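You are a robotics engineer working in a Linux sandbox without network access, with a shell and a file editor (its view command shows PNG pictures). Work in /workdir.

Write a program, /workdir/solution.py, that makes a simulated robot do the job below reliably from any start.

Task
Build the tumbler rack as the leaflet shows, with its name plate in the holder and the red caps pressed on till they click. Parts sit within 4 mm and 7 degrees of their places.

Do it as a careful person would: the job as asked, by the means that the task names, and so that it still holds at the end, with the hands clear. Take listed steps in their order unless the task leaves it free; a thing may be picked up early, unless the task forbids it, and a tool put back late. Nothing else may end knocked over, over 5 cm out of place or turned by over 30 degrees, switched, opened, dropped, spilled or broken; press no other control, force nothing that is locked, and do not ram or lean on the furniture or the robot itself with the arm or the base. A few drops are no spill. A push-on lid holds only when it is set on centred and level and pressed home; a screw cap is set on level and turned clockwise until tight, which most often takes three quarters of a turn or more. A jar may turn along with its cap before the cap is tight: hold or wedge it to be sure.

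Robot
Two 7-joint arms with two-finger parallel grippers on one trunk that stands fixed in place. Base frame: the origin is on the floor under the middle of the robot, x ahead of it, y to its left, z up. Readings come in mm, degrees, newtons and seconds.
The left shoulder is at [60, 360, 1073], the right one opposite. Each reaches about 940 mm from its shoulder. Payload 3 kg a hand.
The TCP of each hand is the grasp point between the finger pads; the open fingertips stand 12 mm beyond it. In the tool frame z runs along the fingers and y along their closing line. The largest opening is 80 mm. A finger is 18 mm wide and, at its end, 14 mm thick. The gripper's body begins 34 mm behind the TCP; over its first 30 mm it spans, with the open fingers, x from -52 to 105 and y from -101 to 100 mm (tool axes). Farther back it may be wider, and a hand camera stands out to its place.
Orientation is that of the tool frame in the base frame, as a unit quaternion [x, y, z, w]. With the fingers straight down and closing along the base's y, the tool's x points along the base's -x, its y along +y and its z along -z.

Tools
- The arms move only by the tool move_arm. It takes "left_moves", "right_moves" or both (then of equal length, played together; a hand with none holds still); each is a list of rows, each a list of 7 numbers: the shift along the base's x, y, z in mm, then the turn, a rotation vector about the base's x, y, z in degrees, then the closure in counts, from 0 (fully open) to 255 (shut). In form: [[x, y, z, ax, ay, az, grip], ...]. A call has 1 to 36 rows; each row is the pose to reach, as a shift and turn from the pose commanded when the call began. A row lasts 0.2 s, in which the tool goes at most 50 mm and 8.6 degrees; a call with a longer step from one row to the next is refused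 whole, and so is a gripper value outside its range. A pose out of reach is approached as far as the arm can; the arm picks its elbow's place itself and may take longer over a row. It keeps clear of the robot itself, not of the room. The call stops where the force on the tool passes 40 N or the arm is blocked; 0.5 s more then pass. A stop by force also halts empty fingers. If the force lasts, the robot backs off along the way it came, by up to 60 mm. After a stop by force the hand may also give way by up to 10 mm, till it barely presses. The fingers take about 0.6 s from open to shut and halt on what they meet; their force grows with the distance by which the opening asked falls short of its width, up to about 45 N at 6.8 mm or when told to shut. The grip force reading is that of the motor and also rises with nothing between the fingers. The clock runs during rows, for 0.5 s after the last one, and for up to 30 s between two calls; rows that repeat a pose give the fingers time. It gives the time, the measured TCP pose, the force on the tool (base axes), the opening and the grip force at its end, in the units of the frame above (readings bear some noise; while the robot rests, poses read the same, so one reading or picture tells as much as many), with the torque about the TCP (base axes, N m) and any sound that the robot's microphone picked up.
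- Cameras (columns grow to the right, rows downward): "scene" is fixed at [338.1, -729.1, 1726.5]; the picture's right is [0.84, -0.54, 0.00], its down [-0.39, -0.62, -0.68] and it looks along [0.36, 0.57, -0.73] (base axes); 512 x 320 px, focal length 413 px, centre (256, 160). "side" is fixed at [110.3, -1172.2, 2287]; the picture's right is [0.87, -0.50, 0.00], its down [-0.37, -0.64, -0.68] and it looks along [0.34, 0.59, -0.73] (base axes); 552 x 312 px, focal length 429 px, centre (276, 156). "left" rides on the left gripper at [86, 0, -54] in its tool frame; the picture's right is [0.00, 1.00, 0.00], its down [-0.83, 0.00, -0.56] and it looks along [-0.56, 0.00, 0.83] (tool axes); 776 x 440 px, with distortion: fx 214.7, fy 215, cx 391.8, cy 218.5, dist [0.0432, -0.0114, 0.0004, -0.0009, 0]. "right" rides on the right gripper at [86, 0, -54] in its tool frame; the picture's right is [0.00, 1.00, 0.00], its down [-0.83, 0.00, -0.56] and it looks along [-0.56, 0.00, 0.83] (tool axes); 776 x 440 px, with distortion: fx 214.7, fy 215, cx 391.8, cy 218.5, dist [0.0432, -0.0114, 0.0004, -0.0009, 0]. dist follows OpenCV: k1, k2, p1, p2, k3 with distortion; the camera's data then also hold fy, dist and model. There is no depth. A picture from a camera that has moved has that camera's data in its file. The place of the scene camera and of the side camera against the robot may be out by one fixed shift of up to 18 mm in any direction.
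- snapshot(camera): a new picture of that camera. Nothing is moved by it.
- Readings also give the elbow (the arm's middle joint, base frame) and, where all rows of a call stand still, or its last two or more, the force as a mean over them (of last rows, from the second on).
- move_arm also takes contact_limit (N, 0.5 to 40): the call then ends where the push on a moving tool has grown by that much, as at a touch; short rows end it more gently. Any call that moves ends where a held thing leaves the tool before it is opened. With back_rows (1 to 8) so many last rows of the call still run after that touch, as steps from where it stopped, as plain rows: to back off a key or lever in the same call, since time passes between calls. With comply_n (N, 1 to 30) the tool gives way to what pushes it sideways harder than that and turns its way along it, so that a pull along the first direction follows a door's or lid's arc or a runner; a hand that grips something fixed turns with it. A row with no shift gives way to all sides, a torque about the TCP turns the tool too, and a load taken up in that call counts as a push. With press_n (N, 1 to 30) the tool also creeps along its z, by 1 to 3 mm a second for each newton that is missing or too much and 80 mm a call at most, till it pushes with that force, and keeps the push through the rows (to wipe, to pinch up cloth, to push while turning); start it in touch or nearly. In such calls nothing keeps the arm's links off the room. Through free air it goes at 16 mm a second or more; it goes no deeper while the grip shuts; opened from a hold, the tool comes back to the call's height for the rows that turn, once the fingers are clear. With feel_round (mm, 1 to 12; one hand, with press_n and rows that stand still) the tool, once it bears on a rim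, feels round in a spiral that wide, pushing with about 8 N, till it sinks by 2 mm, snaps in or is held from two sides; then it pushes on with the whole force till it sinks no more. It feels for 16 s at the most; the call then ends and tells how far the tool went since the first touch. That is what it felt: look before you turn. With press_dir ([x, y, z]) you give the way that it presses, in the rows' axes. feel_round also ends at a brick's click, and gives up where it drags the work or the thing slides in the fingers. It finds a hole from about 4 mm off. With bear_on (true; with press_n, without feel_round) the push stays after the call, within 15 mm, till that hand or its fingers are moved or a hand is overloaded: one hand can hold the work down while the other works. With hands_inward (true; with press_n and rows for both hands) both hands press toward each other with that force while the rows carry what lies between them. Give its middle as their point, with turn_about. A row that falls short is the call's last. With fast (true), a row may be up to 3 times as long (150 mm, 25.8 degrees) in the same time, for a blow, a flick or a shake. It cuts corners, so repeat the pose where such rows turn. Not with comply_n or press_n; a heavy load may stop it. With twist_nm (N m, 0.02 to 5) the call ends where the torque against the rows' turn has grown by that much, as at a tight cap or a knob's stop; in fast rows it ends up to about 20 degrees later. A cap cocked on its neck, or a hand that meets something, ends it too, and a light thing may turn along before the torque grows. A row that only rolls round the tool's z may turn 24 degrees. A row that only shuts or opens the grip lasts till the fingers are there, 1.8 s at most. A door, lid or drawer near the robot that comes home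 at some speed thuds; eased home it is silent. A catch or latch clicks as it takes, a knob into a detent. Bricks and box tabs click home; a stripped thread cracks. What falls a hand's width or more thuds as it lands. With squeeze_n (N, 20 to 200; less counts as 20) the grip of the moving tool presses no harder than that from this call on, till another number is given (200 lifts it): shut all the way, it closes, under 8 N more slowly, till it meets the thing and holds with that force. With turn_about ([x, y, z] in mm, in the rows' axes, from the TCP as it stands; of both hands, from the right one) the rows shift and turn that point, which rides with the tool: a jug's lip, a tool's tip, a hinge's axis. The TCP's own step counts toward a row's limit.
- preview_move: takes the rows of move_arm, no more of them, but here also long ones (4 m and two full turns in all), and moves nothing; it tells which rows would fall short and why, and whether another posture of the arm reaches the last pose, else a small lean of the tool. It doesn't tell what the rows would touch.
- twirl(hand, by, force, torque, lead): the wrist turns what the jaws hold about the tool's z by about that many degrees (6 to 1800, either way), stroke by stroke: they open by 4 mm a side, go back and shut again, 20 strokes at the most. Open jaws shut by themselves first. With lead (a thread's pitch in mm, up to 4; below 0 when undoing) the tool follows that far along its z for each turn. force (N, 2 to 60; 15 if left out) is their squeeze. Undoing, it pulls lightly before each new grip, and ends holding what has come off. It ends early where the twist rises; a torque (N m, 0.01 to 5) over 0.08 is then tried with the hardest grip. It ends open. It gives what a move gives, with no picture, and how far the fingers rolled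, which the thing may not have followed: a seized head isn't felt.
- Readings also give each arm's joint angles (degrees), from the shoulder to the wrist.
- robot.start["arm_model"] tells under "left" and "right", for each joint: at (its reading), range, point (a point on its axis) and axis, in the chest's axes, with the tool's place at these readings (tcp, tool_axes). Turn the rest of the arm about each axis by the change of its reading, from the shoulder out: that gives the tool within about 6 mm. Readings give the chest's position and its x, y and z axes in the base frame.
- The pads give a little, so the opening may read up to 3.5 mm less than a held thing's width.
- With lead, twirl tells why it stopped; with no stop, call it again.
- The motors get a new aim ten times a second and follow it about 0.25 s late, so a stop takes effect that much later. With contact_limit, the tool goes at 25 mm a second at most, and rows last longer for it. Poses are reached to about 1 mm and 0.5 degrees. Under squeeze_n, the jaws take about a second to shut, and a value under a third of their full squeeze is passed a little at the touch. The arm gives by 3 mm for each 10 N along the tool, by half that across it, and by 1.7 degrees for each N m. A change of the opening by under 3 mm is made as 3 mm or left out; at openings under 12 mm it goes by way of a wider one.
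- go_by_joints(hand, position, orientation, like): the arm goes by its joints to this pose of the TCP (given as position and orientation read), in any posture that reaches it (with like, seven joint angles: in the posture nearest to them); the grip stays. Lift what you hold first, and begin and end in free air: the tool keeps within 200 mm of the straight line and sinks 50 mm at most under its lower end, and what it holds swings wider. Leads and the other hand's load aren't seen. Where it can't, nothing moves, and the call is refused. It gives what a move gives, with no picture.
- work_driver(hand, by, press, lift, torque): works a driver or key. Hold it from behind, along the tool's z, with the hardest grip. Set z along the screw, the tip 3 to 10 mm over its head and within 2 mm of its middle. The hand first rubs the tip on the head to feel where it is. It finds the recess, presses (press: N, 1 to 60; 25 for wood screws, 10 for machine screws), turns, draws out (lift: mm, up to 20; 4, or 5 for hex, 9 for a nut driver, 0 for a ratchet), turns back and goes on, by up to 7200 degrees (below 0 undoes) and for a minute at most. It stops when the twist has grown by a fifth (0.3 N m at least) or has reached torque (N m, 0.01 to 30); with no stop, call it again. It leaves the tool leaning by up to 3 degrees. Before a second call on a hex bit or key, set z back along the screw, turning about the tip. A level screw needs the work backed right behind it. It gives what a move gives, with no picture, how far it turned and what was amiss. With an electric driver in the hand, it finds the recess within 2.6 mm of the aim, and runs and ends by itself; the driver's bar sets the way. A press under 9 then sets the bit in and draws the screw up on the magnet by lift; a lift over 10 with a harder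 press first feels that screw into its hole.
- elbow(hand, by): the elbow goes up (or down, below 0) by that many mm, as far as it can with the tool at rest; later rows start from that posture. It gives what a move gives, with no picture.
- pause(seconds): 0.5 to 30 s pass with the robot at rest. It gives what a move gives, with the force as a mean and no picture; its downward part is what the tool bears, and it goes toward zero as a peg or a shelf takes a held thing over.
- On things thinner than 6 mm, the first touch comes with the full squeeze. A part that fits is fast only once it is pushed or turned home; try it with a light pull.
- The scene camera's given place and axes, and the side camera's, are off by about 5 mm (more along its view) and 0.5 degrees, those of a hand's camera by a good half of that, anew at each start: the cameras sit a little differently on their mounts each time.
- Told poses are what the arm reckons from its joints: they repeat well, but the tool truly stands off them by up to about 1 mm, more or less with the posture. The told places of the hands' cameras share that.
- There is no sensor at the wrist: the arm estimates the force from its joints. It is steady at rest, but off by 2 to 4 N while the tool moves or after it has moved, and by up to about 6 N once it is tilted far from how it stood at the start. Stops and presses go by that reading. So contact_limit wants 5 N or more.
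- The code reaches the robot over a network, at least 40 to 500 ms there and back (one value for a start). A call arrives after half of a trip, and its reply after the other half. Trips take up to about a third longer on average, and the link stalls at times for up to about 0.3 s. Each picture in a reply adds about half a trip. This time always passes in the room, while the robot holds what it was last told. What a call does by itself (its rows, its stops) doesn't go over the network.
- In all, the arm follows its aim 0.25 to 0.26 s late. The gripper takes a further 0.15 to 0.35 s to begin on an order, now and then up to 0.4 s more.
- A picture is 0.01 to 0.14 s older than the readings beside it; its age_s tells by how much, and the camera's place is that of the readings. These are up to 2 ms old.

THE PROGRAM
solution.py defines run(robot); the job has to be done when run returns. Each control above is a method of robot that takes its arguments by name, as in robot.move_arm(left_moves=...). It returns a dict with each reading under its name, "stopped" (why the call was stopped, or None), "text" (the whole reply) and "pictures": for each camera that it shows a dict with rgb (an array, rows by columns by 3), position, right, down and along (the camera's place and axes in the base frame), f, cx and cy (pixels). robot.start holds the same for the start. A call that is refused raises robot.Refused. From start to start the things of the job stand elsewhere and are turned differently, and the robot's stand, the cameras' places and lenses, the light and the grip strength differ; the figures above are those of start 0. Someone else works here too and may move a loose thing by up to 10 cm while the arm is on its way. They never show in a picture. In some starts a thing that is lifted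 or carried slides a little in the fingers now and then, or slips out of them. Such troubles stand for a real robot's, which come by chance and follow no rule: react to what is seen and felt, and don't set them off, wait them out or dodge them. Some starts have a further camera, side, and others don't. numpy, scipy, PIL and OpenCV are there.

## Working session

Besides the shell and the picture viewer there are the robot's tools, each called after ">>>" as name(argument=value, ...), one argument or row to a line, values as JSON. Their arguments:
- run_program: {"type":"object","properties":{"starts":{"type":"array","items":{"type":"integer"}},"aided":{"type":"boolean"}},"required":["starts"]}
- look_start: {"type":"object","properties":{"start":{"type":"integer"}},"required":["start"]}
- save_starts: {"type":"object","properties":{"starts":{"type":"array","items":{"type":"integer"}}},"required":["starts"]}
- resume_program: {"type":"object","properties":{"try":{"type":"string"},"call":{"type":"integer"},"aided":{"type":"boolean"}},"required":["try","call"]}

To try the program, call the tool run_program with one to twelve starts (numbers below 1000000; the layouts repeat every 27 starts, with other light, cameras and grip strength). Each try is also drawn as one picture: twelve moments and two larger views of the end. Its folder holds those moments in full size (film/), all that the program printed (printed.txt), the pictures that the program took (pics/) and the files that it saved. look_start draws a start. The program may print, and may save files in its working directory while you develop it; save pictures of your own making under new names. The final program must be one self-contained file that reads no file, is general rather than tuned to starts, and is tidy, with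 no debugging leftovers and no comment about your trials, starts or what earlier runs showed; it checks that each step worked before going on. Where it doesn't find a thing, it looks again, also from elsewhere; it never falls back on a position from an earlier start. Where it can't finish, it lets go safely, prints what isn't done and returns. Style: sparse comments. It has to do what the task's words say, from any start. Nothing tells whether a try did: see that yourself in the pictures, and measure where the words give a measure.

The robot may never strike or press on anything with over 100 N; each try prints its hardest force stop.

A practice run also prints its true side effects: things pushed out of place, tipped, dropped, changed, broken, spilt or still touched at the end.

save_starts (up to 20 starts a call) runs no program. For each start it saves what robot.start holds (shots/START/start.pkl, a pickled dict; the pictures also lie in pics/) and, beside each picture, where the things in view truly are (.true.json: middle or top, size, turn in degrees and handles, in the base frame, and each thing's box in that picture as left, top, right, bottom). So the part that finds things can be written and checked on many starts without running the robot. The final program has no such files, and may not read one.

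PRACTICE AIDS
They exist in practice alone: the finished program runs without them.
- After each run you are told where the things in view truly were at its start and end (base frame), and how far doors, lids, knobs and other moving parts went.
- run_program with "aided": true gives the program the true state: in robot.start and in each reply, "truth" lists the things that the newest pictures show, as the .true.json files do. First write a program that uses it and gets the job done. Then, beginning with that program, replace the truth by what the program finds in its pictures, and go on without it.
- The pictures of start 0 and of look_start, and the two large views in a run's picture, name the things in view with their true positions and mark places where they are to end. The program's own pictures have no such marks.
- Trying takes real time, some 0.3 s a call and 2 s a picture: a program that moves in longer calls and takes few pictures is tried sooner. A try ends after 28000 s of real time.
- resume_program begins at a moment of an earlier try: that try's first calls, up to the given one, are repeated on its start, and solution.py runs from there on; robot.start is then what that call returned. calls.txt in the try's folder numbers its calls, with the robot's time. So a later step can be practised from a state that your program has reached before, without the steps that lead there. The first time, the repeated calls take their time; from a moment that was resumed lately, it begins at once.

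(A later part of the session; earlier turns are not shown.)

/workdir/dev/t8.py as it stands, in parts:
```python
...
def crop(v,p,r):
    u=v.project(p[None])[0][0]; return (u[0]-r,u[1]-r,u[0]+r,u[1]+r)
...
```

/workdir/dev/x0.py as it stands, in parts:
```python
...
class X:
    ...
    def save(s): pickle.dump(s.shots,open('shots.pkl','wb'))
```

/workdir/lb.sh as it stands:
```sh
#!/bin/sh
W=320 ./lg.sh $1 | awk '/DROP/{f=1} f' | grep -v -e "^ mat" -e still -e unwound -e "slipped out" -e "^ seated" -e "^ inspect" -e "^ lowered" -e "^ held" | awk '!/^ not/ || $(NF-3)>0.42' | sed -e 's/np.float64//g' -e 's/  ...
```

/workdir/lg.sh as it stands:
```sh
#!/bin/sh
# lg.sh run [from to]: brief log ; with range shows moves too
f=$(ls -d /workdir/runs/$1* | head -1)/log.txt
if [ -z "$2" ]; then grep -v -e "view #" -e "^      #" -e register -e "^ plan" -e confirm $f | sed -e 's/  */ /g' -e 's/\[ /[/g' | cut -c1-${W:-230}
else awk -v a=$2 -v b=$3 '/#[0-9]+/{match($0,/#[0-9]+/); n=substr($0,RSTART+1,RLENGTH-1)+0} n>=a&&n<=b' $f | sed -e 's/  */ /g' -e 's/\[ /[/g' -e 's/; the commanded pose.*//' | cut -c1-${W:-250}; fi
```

View /workdir/v/a.png

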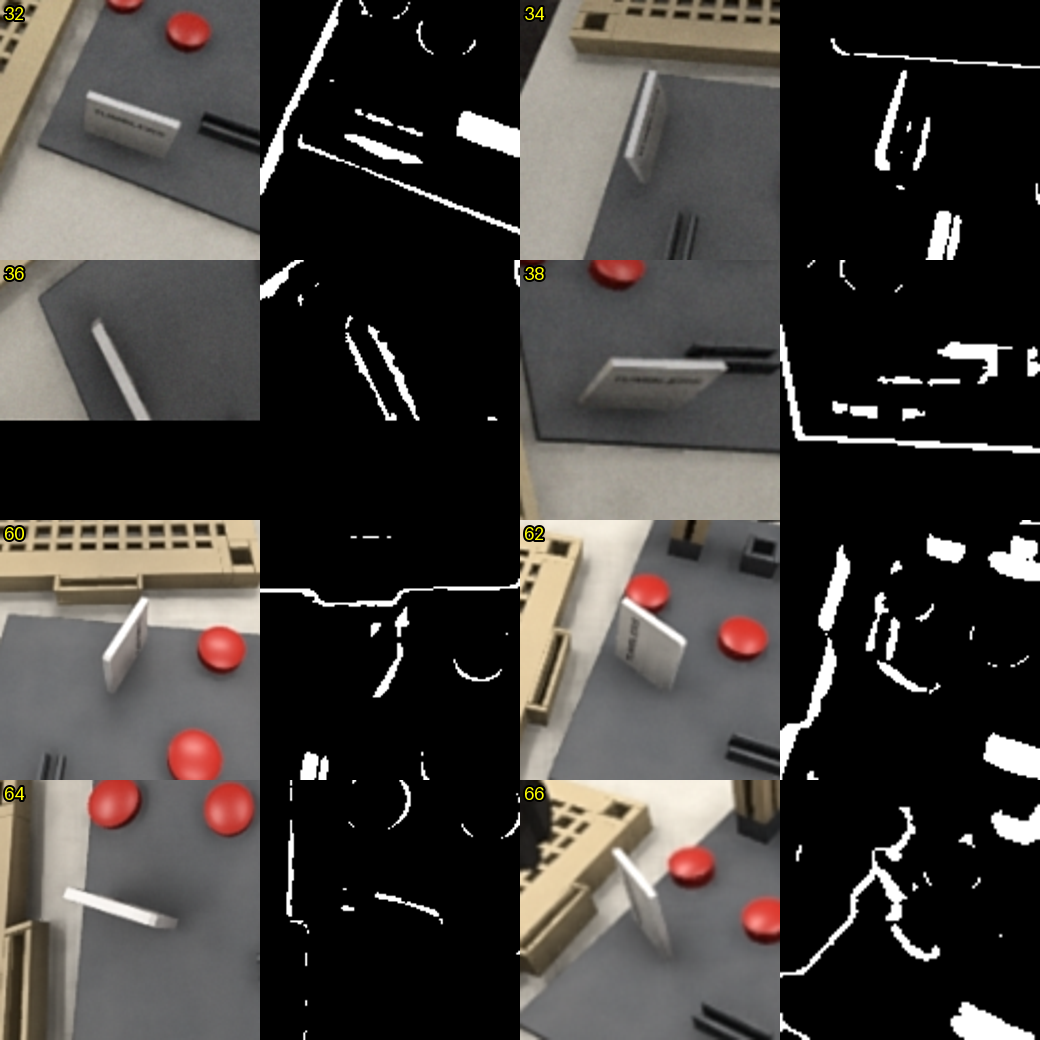

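```bash
cd /workdir; export W2=175; echo == 2; ./lb.sh 028_start2 | awk '/DROP .*wall/{f=1} f' | tail -22; echo == 4; ./lb.sh 028_start4 | tail -12; echo == 8;  ./lb.sh 028_start8 | awk '/DROP .*wall/{f=1} f'
```

```text
== 2
265  forget lower divider [781.5 322.3 747.8] yaw -4.8 tilt 0.3
265  found rack wall [794.1 356.6 770.4] yaw 174.9 tilt 27.6 0.85 804 0.97 0
265  found rack wall [694.1 312. 829.9] yaw 131.6 tilt 89.6 0.79 697 0.96 0
265 PLAN rack wall left 209.34 from [794.1 356.6 770.4] yaw 174.9 tilt 27.6 seat grasp [-11.6 0. 76. ] ((6.0), 16) [27. -2. 0. -5.] [0. -0. 0. 1.] 59.05 117.65
292 PLAN rack wall left 220.05 from [694.1 312. 829.9] yaw 131.6 tilt 89.6 to [704.1 26.5 1005.2] yaw 136.2 tilt 51.1 HANDOVER grasp [77. -5.3 39.5] ((79.0), (87.0)) [-0. 0. 0
292 DROP ('rack wall', 1) 12 16 [580.4 5.9 874.1] yaw 91.0 tilt 0.3
318  found lower divider [782.8 327.3 747.4] yaw -5.5 tilt 0.0 0.76 350 0.89 0
318  not rack wall [592.7 29.5 809.2] yaw -88.1 tilt 26.1 0.80 768 0.95 0
318  not rack wall [592.8 29.5 809.2] yaw -88.1 tilt 26.1 0.79 1280 0.91 0
318  not rack wall [592.8 29.4 809. ] yaw -88.1 tilt 26.0 0.78 1878 0.91 0
318  not rack wall [592.7 29.4 808.9] yaw -88.1 tilt 26.0 0.76 2209 0.85 0
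318 SETBACK no way is found to bring the next rack wall to its place 
350  not rack wall [592.7 29.4 809.1] yaw -88.1 tilt 25.9 0.77 772 0.98 0
350  not rack wall [592.7 29.4 809. ] yaw -88.1 tilt 26.0 0.78 1287 0.95 0
350  not rack wall [592.7 29.4 809. ] yaw -88.1 tilt 26.0 0.78 1287 0.95 0
350  not rack wall [592.7 29.3 809. ] yaw -88.1 tilt 26.0 0.77 1944 0.94 0
350  not rack wall [592.6 29.2 809. ] yaw -88.1 tilt 26.0 0.74 2317 0.90 0
350 SETBACK no way is found to bring the next rack wall to its place 
380  not rack wall [598.6 29. 810.1] yaw -88.2 tilt 27.7 0.55 851 0.76 0
380  not rack wall [592.8 29.3 809. ] yaw -88.1 tilt 26.0 0.76 1569 0.82 0
380  not rack wall [592.8 29.3 809. ] yaw -88.2 tilt 26.0 0.75 1774 0.80 0
380 SETBACK no way is found to bring the next rack wall to its place 
== 4
187  not corner post [708.8 -104.3 762. ] yaw 96.6 tilt 90.0 0.77 1704 0.96 0
187  not corner post [708.9 -104.3 762. ] yaw -83.4 tilt 90.0 0.77 1704 0.96 0
187 SETBACK no way is found to bring the next corner post to its place 
216  not corner post [708.4 -104.6 762.2] yaw -83.5 tilt 89.9 0.79 507 0.96 0
216  not corner post [708.4 -104.6 762.2] yaw -83.5 tilt 89.9 0.79 507 0.96 0
216  not corner post [708.5 -104.2 762.4] yaw -83.4 tilt 90.0 0.75 934 0.97 0
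216  not corner post [708.5 -104.2 762.4] yaw -83.4 tilt 89.9 0.75 934 0.97 0
216  not corner post [708.5 -104.2 762.3] yaw -83.4 tilt 89.9 0.75 934 0.97 0
216  not corner post [708.7 -104.4 762.3] yaw -83.4 tilt 89.9 0.76 1777 0.97 0
216  not corner post [708.7 -104.4 762.3] yaw 96.6 tilt 89.9 0.76 1777 0.98 0
216  not corner post [708.7 -104.4 762.3] yaw -83.4 tilt 89.9 0.76 1777 0.97 0
216 SETBACK no way is found to bring the next corner post to its place 
== 8
165 DROP ('rack wall', 3) 9 23 [659.8 97.5 869.1] yaw -16.8 tilt 0.5
177  found rack wall [681.2 158.5 767.6] yaw -45.2 tilt 90.2 0.80 632 0.96 0
177 PLAN rack wall left 20.97 from [681.2 158.5 767.6] yaw -45.2 tilt 90.2 to [676. 25.3 922.7] yaw 13.6 tilt 46.4 HANDOVER grasp [77. 9.9 39.5] ((79.0), (87.0)) [0. -0. 0. -4
177 SETBACK the fingers missed the rack wall 
194 PLAN rack wall left 21.59 from [681.9 158.4 767.8] yaw -45.3 tilt 90.3 to [683.3 24.5 1001.9] yaw 25.4 tilt 44.6 HANDOVER grasp [58. 12.3 39.5] ((79.0), (87.0)) [14. 14. -
194 SETBACK the rack wall is no longer where it was 
198  found rack wall [679.6 174.9 758.7] yaw -27.4 tilt 80.1 0.78 617 0.96 0
198 PLAN rack wall right 0.00 from [679.6 174.9 758.7] yaw -27.4 tilt 80.1 to [662.2 184.9 758.7] yaw -27.4 tilt 80.1 SHOVE grasp [12.2 18.1 37.2] (0, 0) [8. -13. 0. 60.] [8. 
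211  found rack wall [660.3 186.7 755.8] yaw 158.2 tilt 79.4 0.80 603 0.96 0
211 PLAN rack wall left 21.38 from [660.3 186.7 755.8] yaw 158.2 tilt 79.4 to [688.5 23.7 922.3] yaw 162.6 tilt 45.5 HANDOVER grasp [96. -8.3 40.2] ((79.0), (87.0)) [-7. -2. 0
211 SETBACK the fingers missed the rack wall 
231 PLAN rack wall left 21.77 from [659.9 186.6 755.3] yaw 158.1 tilt 78.9 to [689.1 23.8 1002.6] yaw 154.6 tilt 46.0 HANDOVER grasp [77. -12.3 39.5] ((79.0), (87.0)) [-19. -1
231 SETBACK the rack wall is no longer where it was 
236  not rack wall [673. 175.8 760.4] yaw -41.6 tilt 83.7 0.78 594 0.97 0
236  not rack wall [673. 175.8 760.4] yaw 138.3 tilt 83.7 0.78 594 0.97 0
236  not rack wall [673. 175.8 760.4] yaw 138.4 tilt 83.7 0.78 594 0.97 0
236  not rack wall [672.8 175.7 760. ] yaw -41.6 tilt 83.5 0.79 1024 0.97 0
236  not rack wall [672.8 175.7 760. ] yaw 138.4 tilt 83.5 0.79 1024 0.97 0
236  not rack wall [672.8 175.7 760. ] yaw -41.6 tilt 83.5 0.78 1025 0.97 0
236  not rack wall [672.9 175.8 759.9] yaw 138.4 tilt 83.5 0.77 1520 0.98 0
236  not rack wall [672.9 175.8 759.9] yaw -41.6 tilt 83.5 0.77 1520 0.98 0
236  not rack wall [672.9 175.8 759.9] yaw 138.4 tilt 83.5 0.77 1520 0.98 0
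236  not rack wall [672.9 175.9 760. ] yaw 138.3 tilt 83.5 0.77 2485 0.98 0
236  not rack wall [672.9 175.9 760. ] yaw -41.7 tilt 83.5 0.77 2485 0.98 0
236  not rack wall [672.9 175.9 760. ] yaw -41.7 tilt 83.5 0.77 2485 0.98 0
236 PLAN rack wall left 205.47 from [765.3 377.1 748. ] yaw -0.3 tilt 0.2 seat grasp [-18. 0. 69.] ((6.0), 16) [0. 0. -0. -0.] [0. -0. 0. 0.] 117.45 16.08
288  not rack wall [762.4 348.8 749.5] yaw 0.6 tilt 0.6 0.48 258 0.43 0
288  not rack wall [768.4 366. 746. ] yaw -0.8 tilt 0.9 0.49 227 0.47 0
288  not rack wall [672.8 175.9 759.4] yaw 138.5 tilt 83.7 0.78 973 0.97 0
288  not rack wall [672.8 175.9 759.4] yaw -41.5 tilt 83.7 0.78 973 0.97 0
288  not rack wall [672.8 175.9 759.4] yaw -41.5 tilt 83.7 0.78 973 0.97 0
288  not rack wall [672.9 175.7 759.8] yaw 138.4 tilt 83.6 0.78 1444 0.98 0
288  not rack wall [672.9 175.8 759.8] yaw 138.4 tilt 83.6 0.78 1444 0.98 0
288  not rack wall [672.8 175.8 759.8] yaw 138.4 tilt 83.6 0.78 1432 0.98 0
288  not rack wall [672.9 175.8 759.8] yaw 138.3 tilt 83.5 0.77 2609 0.98 0
288  not rack wall [672.9 175.9 759.8] yaw -41.6 tilt 83.5 0.77 2609 0.98 0
288  not rack wall [672.9 175.9 759.7] yaw 138.3 tilt 83.6 0.77 2603 0.98 0
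288 PLAN rack wall left 200.92 from [765.5 408.7 747.8] yaw -0.2 tilt 0.6 seat grasp [0. 0. 69.] ((6.0), 16) [1. 0. -0. -0.] [0. -0. 0. 1.] 97.53 117.90
375  not rack wall [671.9 175.7 761.2] yaw 138.7 tilt 83.5 0.80 660 0.98 0
375  not rack wall [671.9 175.8 761. ] yaw -41.2 tilt 83.4 0.80 662 0.98 0
375  not rack wall [671.8 175.6 761.2] yaw 138.7 tilt 83.5 0.80 660 0.98 0
375  not rack wall [672.3 176.5 760.2] yaw -41.1 tilt 83.5 0.80 1125 0.98 0
375  not rack wall [672.3 176.5 760.2] yaw 138.9 tilt 83.5 0.80 1125 0.98 0
375  not rack wall [672.3 176.5 760.2] yaw 138.9 tilt 83.5 0.80 1125 0.98 0
375  not rack wall [672.5 176.4 760.1] yaw 139.0 tilt 83.5 0.77 1680 0.97 0
375  not rack wall [672.5 176.4 760.1] yaw 139.0 tilt 83.5 0.77 1680 0.97 0
375  not rack wall [672.5 176.4 760.1] yaw -41.0 tilt 83.5 0.77 1680 0.97 0
375  not rack wall [672.5 176.4 760. ] yaw -41.1 tilt 83.4 0.77 2537 0.98 0
375  not rack wall [672.5 176.4 760. ] yaw 138.9 tilt 83.4 0.76 2537 0.98 0
375  not rack wall [672.5 176.4 759.9] yaw 138.9 tilt 83.4 0.76 2537 0.98 0
375 SETBACK no way is found to bring the next rack wall to its place 
405  not rack wall [672.2 176.3 759.7] yaw 139.0 tilt 83.4 0.79 649 0.98 0
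405  not rack wall [672.2 176.2 759.7] yaw 139.0 tilt 83.4 0.79 649 0.98 0
405  not rack wall [672.2 176.3 759.7] yaw 139.0 tilt 83.4 0.79 649 0.98 0
405  not rack wall [672.4 176.4 759.8] yaw 139.0 tilt 83.5 0.79 977 0.97 0
405  not rack wall [672.4 176.4 759.8] yaw 139.0 tilt 83.5 0.79 977 0.97 0
405  not rack wall [672.4 176.4 759.8] yaw -41.1 tilt 83.5 0.79 977 0.97 0
405  not rack wall [672.4 176.4 759.8] yaw 138.9 tilt 83.4 0.77 1635 0.97 0
405  not rack wall [672.4 176.3 759.8] yaw -41.1 tilt 83.5 0.77 1635 0.97 0
405  not rack wall [672.4 176.4 759.8] yaw 138.9 tilt 83.4 0.77 1635 0.97 0
405  not rack wall [672.5 176.4 759.7] yaw 138.9 tilt 83.4 0.76 2429 0.97 0
405  not rack wall [672.5 176.4 759.7] yaw -41.1 tilt 83.4 0.76 2429 0.97 0
405  not rack wall [672.5 176.4 759.7] yaw -41.1 tilt 83.4 0.76 2429 0.97 0
405 SETBACK no way is found to bring the next rack wall to its place 
435  not rack wall [672.2 176.4 759.7] yaw -40.9 tilt 83.4 0.78 649 0.98 0
435  not rack wall [672.3 176.4 759.6] yaw 139.0 tilt 83.5 0.79 982 0.97 0
435  not rack wall [672.3 176.4 759.6] yaw -41.0 tilt 83.5 0.79 983 0.97 0
435  not rack wall [672.3 176.4 759.7] yaw 139.0 tilt 83.6 0.79 983 0.97 0
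435  not rack wall [672.4 176.2 759.7] yaw -41.1 tilt 83.5 0.77 1651 0.97 0
435  not rack wall [672.4 176.2 759.7] yaw 138.9 tilt 83.5 0.77 1651 0.97 0
435  not rack wall [672.4 176.2 759.7] yaw -41.1 tilt 83.5 0.77 1651 0.97 0
435  not rack wall [672.5 176.3 759.6] yaw 138.8 tilt 83.4 0.77 2531 0.98 0
435  not rack wall [672.5 176.3 759.6] yaw 138.9 tilt 83.5 0.77 2533 0.98 0
435  not rack wall [672.5 176.3 759.6] yaw 138.9 tilt 83.5 0.77 2533 0.98 0
435 SETBACK no way is found to bring the next rack wall to its place 
```

```bash
cd /workdir; export W2=175; for s in 14 16 18; do echo == $s; ./lb.sh 028_start$s | awk '/DROP .*lower/{f=1} f'; done; python - <<'E'
from PIL import Image
import glob
M=Image.new('RGB',(1350,700))
for k,s in enumerate((2,4,8,14,16,18)):
    im=Image.open(sorted(glob.glob('runs/028_start%d/film/*.png'%s))[-1]); w,h=im.size
    M.paste(im.crop((int(w*.2),int(h*.2),int(w*.8),int(h*.95))).resize((450,350),Image.LANCZOS),((k%3)*450,(k//3)*350))
M.save('v/a.png')
E
```

```text
== 14
 DROP ('lower divider', 1) 2 16 [719.7 250.9 859.9] yaw -62.5 tilt 0.3
238  found lower divider [723.1 258.6 830.6] yaw 121.7 tilt 86.7 0.84 760 0.90 0
238 PLAN lower divider left 20.16 from [723.1 258.6 830.6] yaw 121.7 tilt 86.7 to [703.9 20.2 1005.5] yaw 136.2 tilt 51.1 HANDOVER grasp [77. -5.3 39. ] ((78.0), (86.0)) [-7. 
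238 SETBACK the fingers missed the lower divider 
255 PLAN lower divider left 20.28 from [722.9 258.5 830.6] yaw 121.7 tilt 86.5 to [677.8 29.6 923.1] yaw -166.2 tilt 46.4 HANDOVER grasp [-77. -5.3 39. ] ((78.0), (86.0)) [-7.
255 SETBACK the lower divider is no longer where it was 
259 SETBACK no way is found to bring the next lower divider to its place 
288  forget upper divider [761.3 238.1 748. ] yaw -1.1 tilt 0.2
288  found upper divider [772.6 276. 747.3] yaw 0.0 tilt 0.3 0.60 587 0.85 0
288  not lower divider [680.6 256.7 797.6] yaw -34.7 tilt 124.4 0.49 783 0.86 0
288 SETBACK no way is found to bring the next lower divider to its place 
317 SETBACK no way is found to bring the next lower divider to its place 
== 16
309 DROP ('lower divider', 1) 7 14 [693.9 76.7 860.1] yaw -76.6 tilt 0.2
321  found lower divider [713.6 103.5 846.2] yaw -67.1 tilt 90.3 0.84 788 0.96 0
321 PLAN lower divider left 20.64 from [713.6 103.5 846.2] yaw -67.1 tilt 90.3 to [675.9 30.7 923.3] yaw 13.9 tilt 46.8 HANDOVER grasp [18. 5.3 39. ] ((78.0), (86.0)) [1. -0. 
321 SETBACK an arm was stopped 
337 PLAN lower divider left 20.80 from [713.8 103.2 846.5] yaw -67.0 tilt 90.2 to [705.8 19.6 1006.3] yaw -47.2 tilt 52.7 HANDOVER grasp [-96. 5.3 39. ] ((78.0), (86.0)) [1. 0
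337 SETBACK the fingers missed the lower divider 
348 PLAN lower divider left 20.10 from [712.3 99.5 845.1] yaw -67.2 tilt 89.9 to [711.1 17.5 931.8] yaw -43.0 tilt 62.2 HANDOVER grasp [0. 5.3 39. ] ((78.0), (86.0)) [0. 0. -0
348 SETBACK the lower divider is no longer where it was 
352  found lower divider [733.6 113.5 846.2] yaw 107.3 tilt 90.3 0.83 767 0.95 0
352 PLAN lower divider right 10.55 from [733.6 113.5 846.2] yaw 107.3 tilt 90.3 seat grasp [80.9 0. 75. ] ((5.0), 16) [-20. -88. 0. 77.] [30. -0. 0. -91.] 79.01 174.01
371  found lower divider [716.8 4.9 805.2] yaw -104.2 tilt 86.1 0.79 829 0.99 0
371 PLAN lower divider left 0.00 from [716.8 4.9 805.2] yaw -104.2 tilt 86.1 to [697.5 -0.2 805.2] yaw -104.2 tilt 86.1 SHOVE grasp [-5.1 14. 40. ] (0, 0) [0. -0. 0. -75.] [0.
386  found lower divider [697. -4.2 803.2] yaw 79.2 tilt 86.3 0.81 799 0.97 0
386 PLAN lower divider left 20.32 from [697. -4.2 803.2] yaw 79.2 tilt 86.3 to [703.9 21.3 1005.5] yaw 136.2 tilt 51.1 HANDOVER grasp [77. -5.3 39. ] ((78.0), (86.0)) [19. 0. 
386 SETBACK an arm was stopped 
404 PLAN lower divider right 20.38 from [697.2 -4.7 803.2] yaw 79.3 tilt 86.2 to [676. -25.6 923.3] yaw -13.7 tilt 46.9 HANDOVER grasp [77. -5.3 39. ] ((78.0), (86.0)) [19. 1.
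404 SETBACK an arm was stopped 
== 18
276 DROP ('lower divider', 2) 8 11 [779.6 289.8 844.9] yaw -40.2 tilt 0.1
286  found lower divider [683.1 353.7 772.3] yaw 173.9 tilt 90.3 0.82 639 0.98 0
286 PLAN lower divider left 204.79 from [776.9 259.2 748. ] yaw -5.1 tilt 0.1 seat grasp [-18. 0. 68.] ((5.0), 16) [0. 0. -0. -5.] [-0. 0. 0. -95.] 98.82 63.85
313 PLAN lower divider left 220.04 from [683.1 353.7 772.3] yaw 173.9 tilt 90.3 to [703.9 15.3 925.5] yaw 136.2 tilt 51.1 HANDOVER grasp [77. -5.3 39. ] ((78.0), (86.0)) [-1. 
326  found lower divider [685.5 356.7 773.5] yaw 172.4 tilt 90.7 0.88 690 0.98 0
326 PLAN lower divider left 220.04 from [685.5 356.7 773.5] yaw 172.4 tilt 90.7 to [703.9 16.2 925.5] yaw 136.2 tilt 51.1 HANDOVER grasp [77. -5.3 39. ] ((78.0), (86.0)) [-1. 
326 SETBACK a move was refused (-38 is not a number from 0 to 255) 
326  refused -38 is not a number from 0 to 255
326  refused -38 is not a number from 0 to 255
326  refused -38 is not a number from 0 to 255
326  refused -38 is not a number from 0 to 255
326  refused -38 is not a number from 0 to 255
326  refused -38 is not a number from 0 to 255
326  refused -38 is not a number from 0 to 255
326  refused -38 is not a number from 0 to 255
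326  refused -38 is not a number from 0 to 255
326  refused -38 is not a number from 0 to 255
326  refused -38 is not a number from 0 to 255
326  refused -38 is not a number from 0 to 255
326 SETBACK a move was refused (-38 is not a number from 0 to 255) 
326  refused -38 is not a number from 0 to 255
326  refused -38 is not a number from 0 to 255
326  refused -38 is not a number from 0 to 255
326  refused -38 is not a number from 0 to 255
326  refused -38 is not a number from 0 to 255
326  refused -38 is not a number from 0 to 255
326  refused -38 is not a number from 0 to 255
326  refused -38 is not a number from 0 to 255
326  refused -38 is not a number from 0 to 255
326  refused -38 is not a number from 0 to 255
326  refused -38 is not a number from 0 to 255
326  refused -38 is not a number from 0 to 255
326 SETBACK a move was refused (-38 is not a number from 0 to 255) 
```

View /workdir/v/a.png

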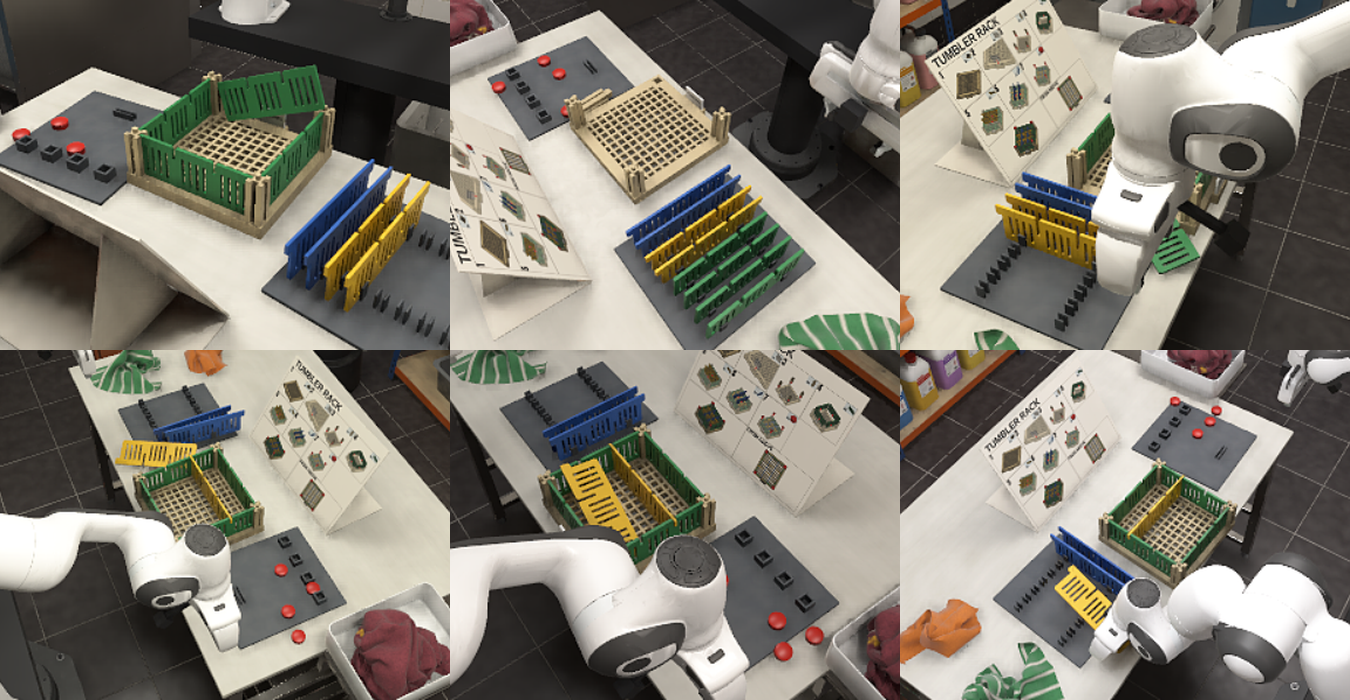

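```bash
cd /workdir; f() { echo == $1; W=400 ./lg.sh $@ | grep -v -e view -e MARK -e PLAN | sed -e 's/ q \[[^]]*\]//' -e "s/{'contact_limit'/{/" -e 's/stopped in row \([0-9]*\).*changed by.*/STOP\1/' -e 's/ t[0-9]* / /' | cut -c1-170; }; f 028_start8 186 195; f 028_start14 247 256; f 028_start16 330 349; f 028_start16 397 404; f 028_start18 317 326
```

```text
== 028_start8
 #186 l 9 [707.2 75.8 832.4] [0. -0. -45.] err [0.6 -0.2 -0.3 0.2 0. 0.1] F [-1.6 -0.3 0.5] M gap 80.00 
 confirm rack wall 0.80 126 0.96 [0.7 -0.1 0.2 0.1 0. -0.1]
 #188 l 3 [704.8 72.8 792.7] [4. -4. -45.] err [0.1 0. -0.2 -0.2 -0. 0.1] F [-2.7 2. 1.4] M gap 80.00 
 #189 l 2 [704.8 72.8 782. ] [4. -4. -45.] err [-0.3 0.1 -0.1 -0.1 -0.1 0.1] F [-1.1 -0.1 2. ] M [-0.19, 0.0, -0.21] gap 80.00 {: 8} 
 #190 l 1 [709.8 77.7 782. ] [4. -4. -45.] err [-0. 0.4 0.1 0.3 0.2 -0.4] F [-1.4 0. 1.5] M [-0.27, -0.07, -0.17] gap 80.00 {: 8} 
 #191 l 1 [711.8 79.7 777.5] [0. -0. -45.] err [0.7 -0.4 4.4 0.1 -0.6 0.2] F [-3.6 2.3 7.9] M [0.05, -0.34, -0.06] gap 80.00 {: 8} 
 #192 l 1 [712.5 79.3 781.9] [0. -1. -45.] err [-0.2 -0.7 0.6 -0.2 -0.1 0.1] F [-0.9 0. 2. ] M gap 9.30 stopped in row 1 (left hand): the force on the tool passed its lim
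SETBACK the fingers missed the rack wall 
 #193 l 1 [712.3 78.6 782.5] [0. -1. -45.] err [0.7 -0.6 0. 0. -0. 0. ] F [-1.4 -0.1 2.8] M gap 22.40 
 #194 l 4 [712.4 77.4 847.5] [0. -1. -45.] err [-1.1 0.7 -0.5 0. -0. 0. ] F [-0.4 0.5 -1.5] M gap 22.40 
== 028_start14
 #247 l 7 [652.3 305.8 885.6] [-7. -0. -58.] err [0. -0.1 0.4 0.3 0. -0.1] F [0.1 0.1 -0.6] M gap 80.00 
 confirm lower divider 0.87 265 0.86 [-0.2 -0.1 -0. -0.1 0.1 -0. ]
 #249 l 2 [654.7 307.8 869.6] [-9. 4. -59.] err [0.5 0.2 -0.3 -0.1 -0.4 -0.3] F [0. -0.8 1.2] M gap 80.00 
 #250 l 2 [653. 306.8 834.9] [-9. 4. -59.] err [0.2 -0.4 0.9 0.3 0.4 0.3] F [-0.7 0.5 2. ] M [-0.1, 0.06, 0.23] gap 80.00 {: 8} 
 #251 l 1 [647.1 303.2 835.4] [-9. 4. -59.] err [-0.4 1. -0.5 -0.1 -0. -0.2] F [0.1 -0.2 0.3] M [0.07, 0.17, 0.24] gap 80.00 {: 8} 
 #252 l 1 [644.7 301.2 831.1] [-7. 0. -59.] err [-0.1 -0. -0.8 -0.1 0.2 0.2] F [-1.2 -0.2 1.7] M [0.03, 0.06, 0.13] gap 80.00 {: 8} 
 #253 l 1 [644.7 301.2 830.8] [-7. 0. -58.] err [0.4 -0.7 -0.3 0.3 0.1 -0.1] F [-0.6 0.6 0.4] M gap 4.60 
SETBACK the fingers missed the lower divider 
 #254 l 1 [644.8 301. 830.7] [-7. 0. -58.] err [-0. 0. 0.4 -0.1 0. 0. ] F [0. 0.7 -0.5] M gap 17.70 
 #255 l 4 [648.3 303.1 896. ] [-7. 0. -58.] err [-0.9 -0.1 -0.6 -0. -0. -0. ] F [0. -0.2 -0.6] M gap 17.70 
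== 028_start16
 #330 l 9 [684.4 71.6 906.2] [1. -0. -67.] err [-0.6 -0.3 0.5 -0.2 -0. 0.1] F [-3. 0.3 -1.7] M gap 79.70 
 confirm lower divider 0.87 199 0.94 [0.3 -0.2 0.3 -0. 0.1 0.1]
 #332 l 3 [681. 69.7 872.1] [3. -5. -67.] err [-0.4 -0.3 0.3 -0. 0.3 -0.1] F [-2.2 1.2 -0.5] M gap 79.70 
 #333 l 2 [681.1 69.7 856. ] [3. -5. -67.] err [0.6 0.1 0.6 0.1 -0.6 -0. ] F [-2.3 -0.1 1.5] M [-0.07, -0.14, 0.06] gap 79.70 {: 8} 
 #334 l 1 [687.5 72.4 856. ] [3. -5. -67.] err [-0.2 0.3 0.7 0.1 -0. -0.1] F [-2.4 0. 4.5] M [-0.19, -0.17, -0.01] gap 79.60 {: 8} 
 #335 l 1 [690. 73.5 851.5] [1. 0. -67.] err [1.2 -1.5 7.6 0.7 -2.1 -0.1] F [-2.3 -0.3 1.7] M [0.0, -0.15, 0.01] gap 79.60 {: 8} STOP1
SETBACK an arm was stopped 
 #336 l 1 [691.2 72. 859.1] [1. -2. -67.] err [0. 0.1 0.1 0.1 0.1 0. ] F [-1.9 -0.6 1.5] M gap 79.70 
 #337 l 4 [688.8 71.1 924.1] [1. -2. -67.] err [-0.1 0.2 -1.4 -0.1 0.1 -0. ] F [-2.2 1. -1.5] M gap 79.70 
 #340 l 5 [640.3 176.3 907.6] [1. 0. -67.] err [-0.7 0.1 -0.5 -0.1 0.2 0. ] F [-0.6 1.5 -1.4] M gap 79.70 
 confirm lower divider 0.53 261 0.62 [-1.5 -3.7 -1.4 -0.3 0.2 -0.2]
 #342 l 3 [643.1 174.5 870.6] [-2. 5. -67.] err [0. -0.8 -0.8 -0. -0.1 0.1] F [-1.1 1. 0.2] M gap 79.70 
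 #343 l 2 [643.1 174.5 855.6] [-2. 5. -67.] err [-0.2 0.2 0.4 -0. -0.1 0.1] F [-1.1 0. 1.1] M [-0.05, -0.01, 0.14] gap 79.70 {: 8} 
 #344 l 1 [636.7 171.8 855.6] [-2. 5. -67.] err [-0.1 -0.1 0.1 0.3 0.2 -0.4] F [-1.4 0.9 -0.2] M [-0.01, 0.09, 0.1] gap 79.70 {: 8} 
 #345 l 1 [634.1 170.8 851.1] [0. 0. -67.] err [0.4 0.6 0.4 -0.1 0.4 0.2] F [-0.5 1.2 0.3] M [-0.12, 0.09, 0.15] gap 79.70 {: 8} 
 #346 l 1 [634.2 171. 851.2] [0. 0. -67.] err [0.1 0.3 0.1 -0.1 0.3 0.2] F [-1.1 1.6 0.4] M gap 0.00 
SETBACK the fingers missed the lower divider 
 #347 l 1 [634.3 171.1 851.2] [0. 0. -67.] err [0. 0.2 0.2 -0.1 0.2 0.1] F [-0.8 1.7 0.4] M gap 12.90 
 #348 l 4 [634.8 171.5 916.4] [0. 1. -67.] err [0.2 -0.2 -0.2 -0.2 -0. 0. ] F [-0.4 1.6 -1.3] M gap 12.90 
== 028_start16
 #397 l 18 [675.8 71.6 890.2] [19. 0. -100.] err [-0.1 -0.4 -0.1 0. -0.1 0.2] F [-2.5 1.4 0.7] M gap 80.10 
 confirm lower divider 0.89 257 0.97 [0.2 -0.6 0. 0.1 0.1 0.1]
 #399 l 2 [678.6 69. 870.5] [20. 6. -99.] err [0.2 -0.2 -0.2 -0.1 -0.1 -0.3] F [-1.8 1.6 -0.3] M gap 80.10 
 #400 l 2 [676.7 69.3 839.6] [20. 6. -99.] err [0.1 0.3 0.8 0.2 0.2 0.2] F [0. 1.1 1.3] M [-0.09, 0.27, -0.02] gap 80.10 {: 8} 
 #401 l 1 [669.8 70.5 840. ] [20. 6. -99.] err [-0.1 0.5 -0.1 -0.1 -0.2 0.2] F [-0.7 0.8 0.9] M [0.04, 0.24, -0.18] gap 80.10 {: 8} 
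 #402 l 1 [667. 72.4 836. ] [19. 1. -100.] err [1.4 -2.7 5.8 0.1 0.9 0.3] F [-0.4 1.6 2.4] M [-0.12, 0.31, -0.22] gap 80.10 {: 8} STOP1
SETBACK an arm was stopped 
 #403 l 1 [668.4 69.7 841.8] [19. 1. -100.] err [0. 0. -0.1 -0. -0. -0. ] F [-0.8 1.7 2.5] M gap 80.10 
 #404 l 4 [673.6 68.9 906.5] [19. 1. -100.] err [0.4 0.2 -0.5 -0.1 -0.1 -0. ] F [0. 2.6 -0.7] M gap 80.10 
== 028_start18
 #317 l 16 [603.3 322.7 814.1] [-1. -14. -6.] err [0.2 0.2 0.1 -0.1 0.1 -0. ] F [1.2 -0.6 -0.7] M gap 80.00 
 confirm lower divider 0.82 265 1.00 [-0.9 -1. 0.8 -0. 0.1 0.1]
 #319 l 1 [601. 317.4 814.4] [4. -14. -5.] err [-0.1 -0.2 0. 0.1 0.2 0.1] F [1.1 -0.3 -0.4] M gap 80.00 
 #320 l 3 [601. 317.7 764.4] [4. -14. -5.] err [0.4 -0.3 0.2 0.1 0.2 -0.1] F [0.3 -0.1 0.1] M [-0.04, 0.3, 0.3] gap 80.00 {: 8} 
 #321 l 1 [601.7 324.6 764.4] [4. -14. -5.] err [-0.3 0.1 0.1 -0.3 0. -0.1] F [0. -1.3 -0.3] M [0.28, 0.04, 0.04] gap 80.00 {: 8} 
 #322 l 1 [603. 327.3 760.1] [-1. -14. -6.] err [-0.1 -0.6 -0.6 0.2 -0.1 0.3] F [0.2 -1.8 -0.7] M [0.27, -0.07, 0.12] gap 80.00 {: 8} 
 #323 l 1 [603. 327.1 759.9] [-1. -14. -6.] err [0. 0.3 0.2 0.2 -0.1 0.2] F [0.4 -1.6 -0.7] M gap 77.80 
 #324 l 3 [603. 327.2 788. ] [-1. -14. -6.] err [0.1 1.1 0. 0.1 -0.2 0.2] F [0.7 -0.6 -0.6] M gap 67.80 stopped in row 3 (left hand): the held thing left the tool
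SETBACK the lower divider slipped out 
 #325 l 1 [603.1 328.3 788. ] [-1. -14. -6.] err [0.2 -0.2 0. -0. -0.1 -0. ] F [0.7 -0.7 -0.4] M gap 80.00 
 #326 l 4 [603.2 327.5 853. ] [-1. -14. -6.] err [-0.4 0.2 -0.6 0. 0.1 0. ] F [0.8 -0.6 0.4] M gap 80.00 
```

```bash
cd /workdir; ls; wc -l src/*; cat mk.sh; ls dev; ls -d */ | head -50
```

```text
__pycache__
cfg.json
dev
lb.sh
lg.sh
mk.sh
pics
resume
rs.sh
runs
shots
solution.py
src
start0
up.py
v
    29 src/00_head.py
    34 src/01_dev.py
   158 src/10_geom.py
   134 src/20_shapes.py
   162 src/30_view.py
   301 src/40_find.py
   177 src/50_arms.py
   287 src/60_scene.py
   339 src/70_plan.py
   457 src/80_build.py
  2078 total
#!/bin/sh
cd /workdir; cat src/[0-9]*.py $1 > solution.py; python3 -m py_compile solution.py
L.py
_all.py
calib.pkl
calib2.pkl
cam.py
cycle.py
dropdata.py
drops.py
ed.py
fk.py
kin.py
mont.py
mounts.pkl
o1.txt
o2.txt
probe.py
probe2.py
reg.sh
scene0.pkl
scene11.pkl
scene13.pkl
scene16.pkl
scene17.pkl
scene18.pkl
scene19.pkl
scene21.pkl
scene23.pkl
scene24.pkl
scene4.pkl
scene9.pkl
short.py
survey_only.py
t1.py
t10.py
t11.py
t12.py
t13.py
t2.py
t20.py
t21.py
t22.py
t23.py
t24.py
t25.py
t26.py
t27.py
t28.py
t29.py
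t3.py
t30.py
t31.py
t32.py
t33.py
t34.py
t35.py
t36.py
t37.py
t38.py
t4.py
t40.py
t41.py
t42.py
t5.py
t6.py
t7.py
t8.py
t9.py
x0.py
__pycache__/
dev/
pics/
resume/
runs/
shots/
src/
start0/
v/
```

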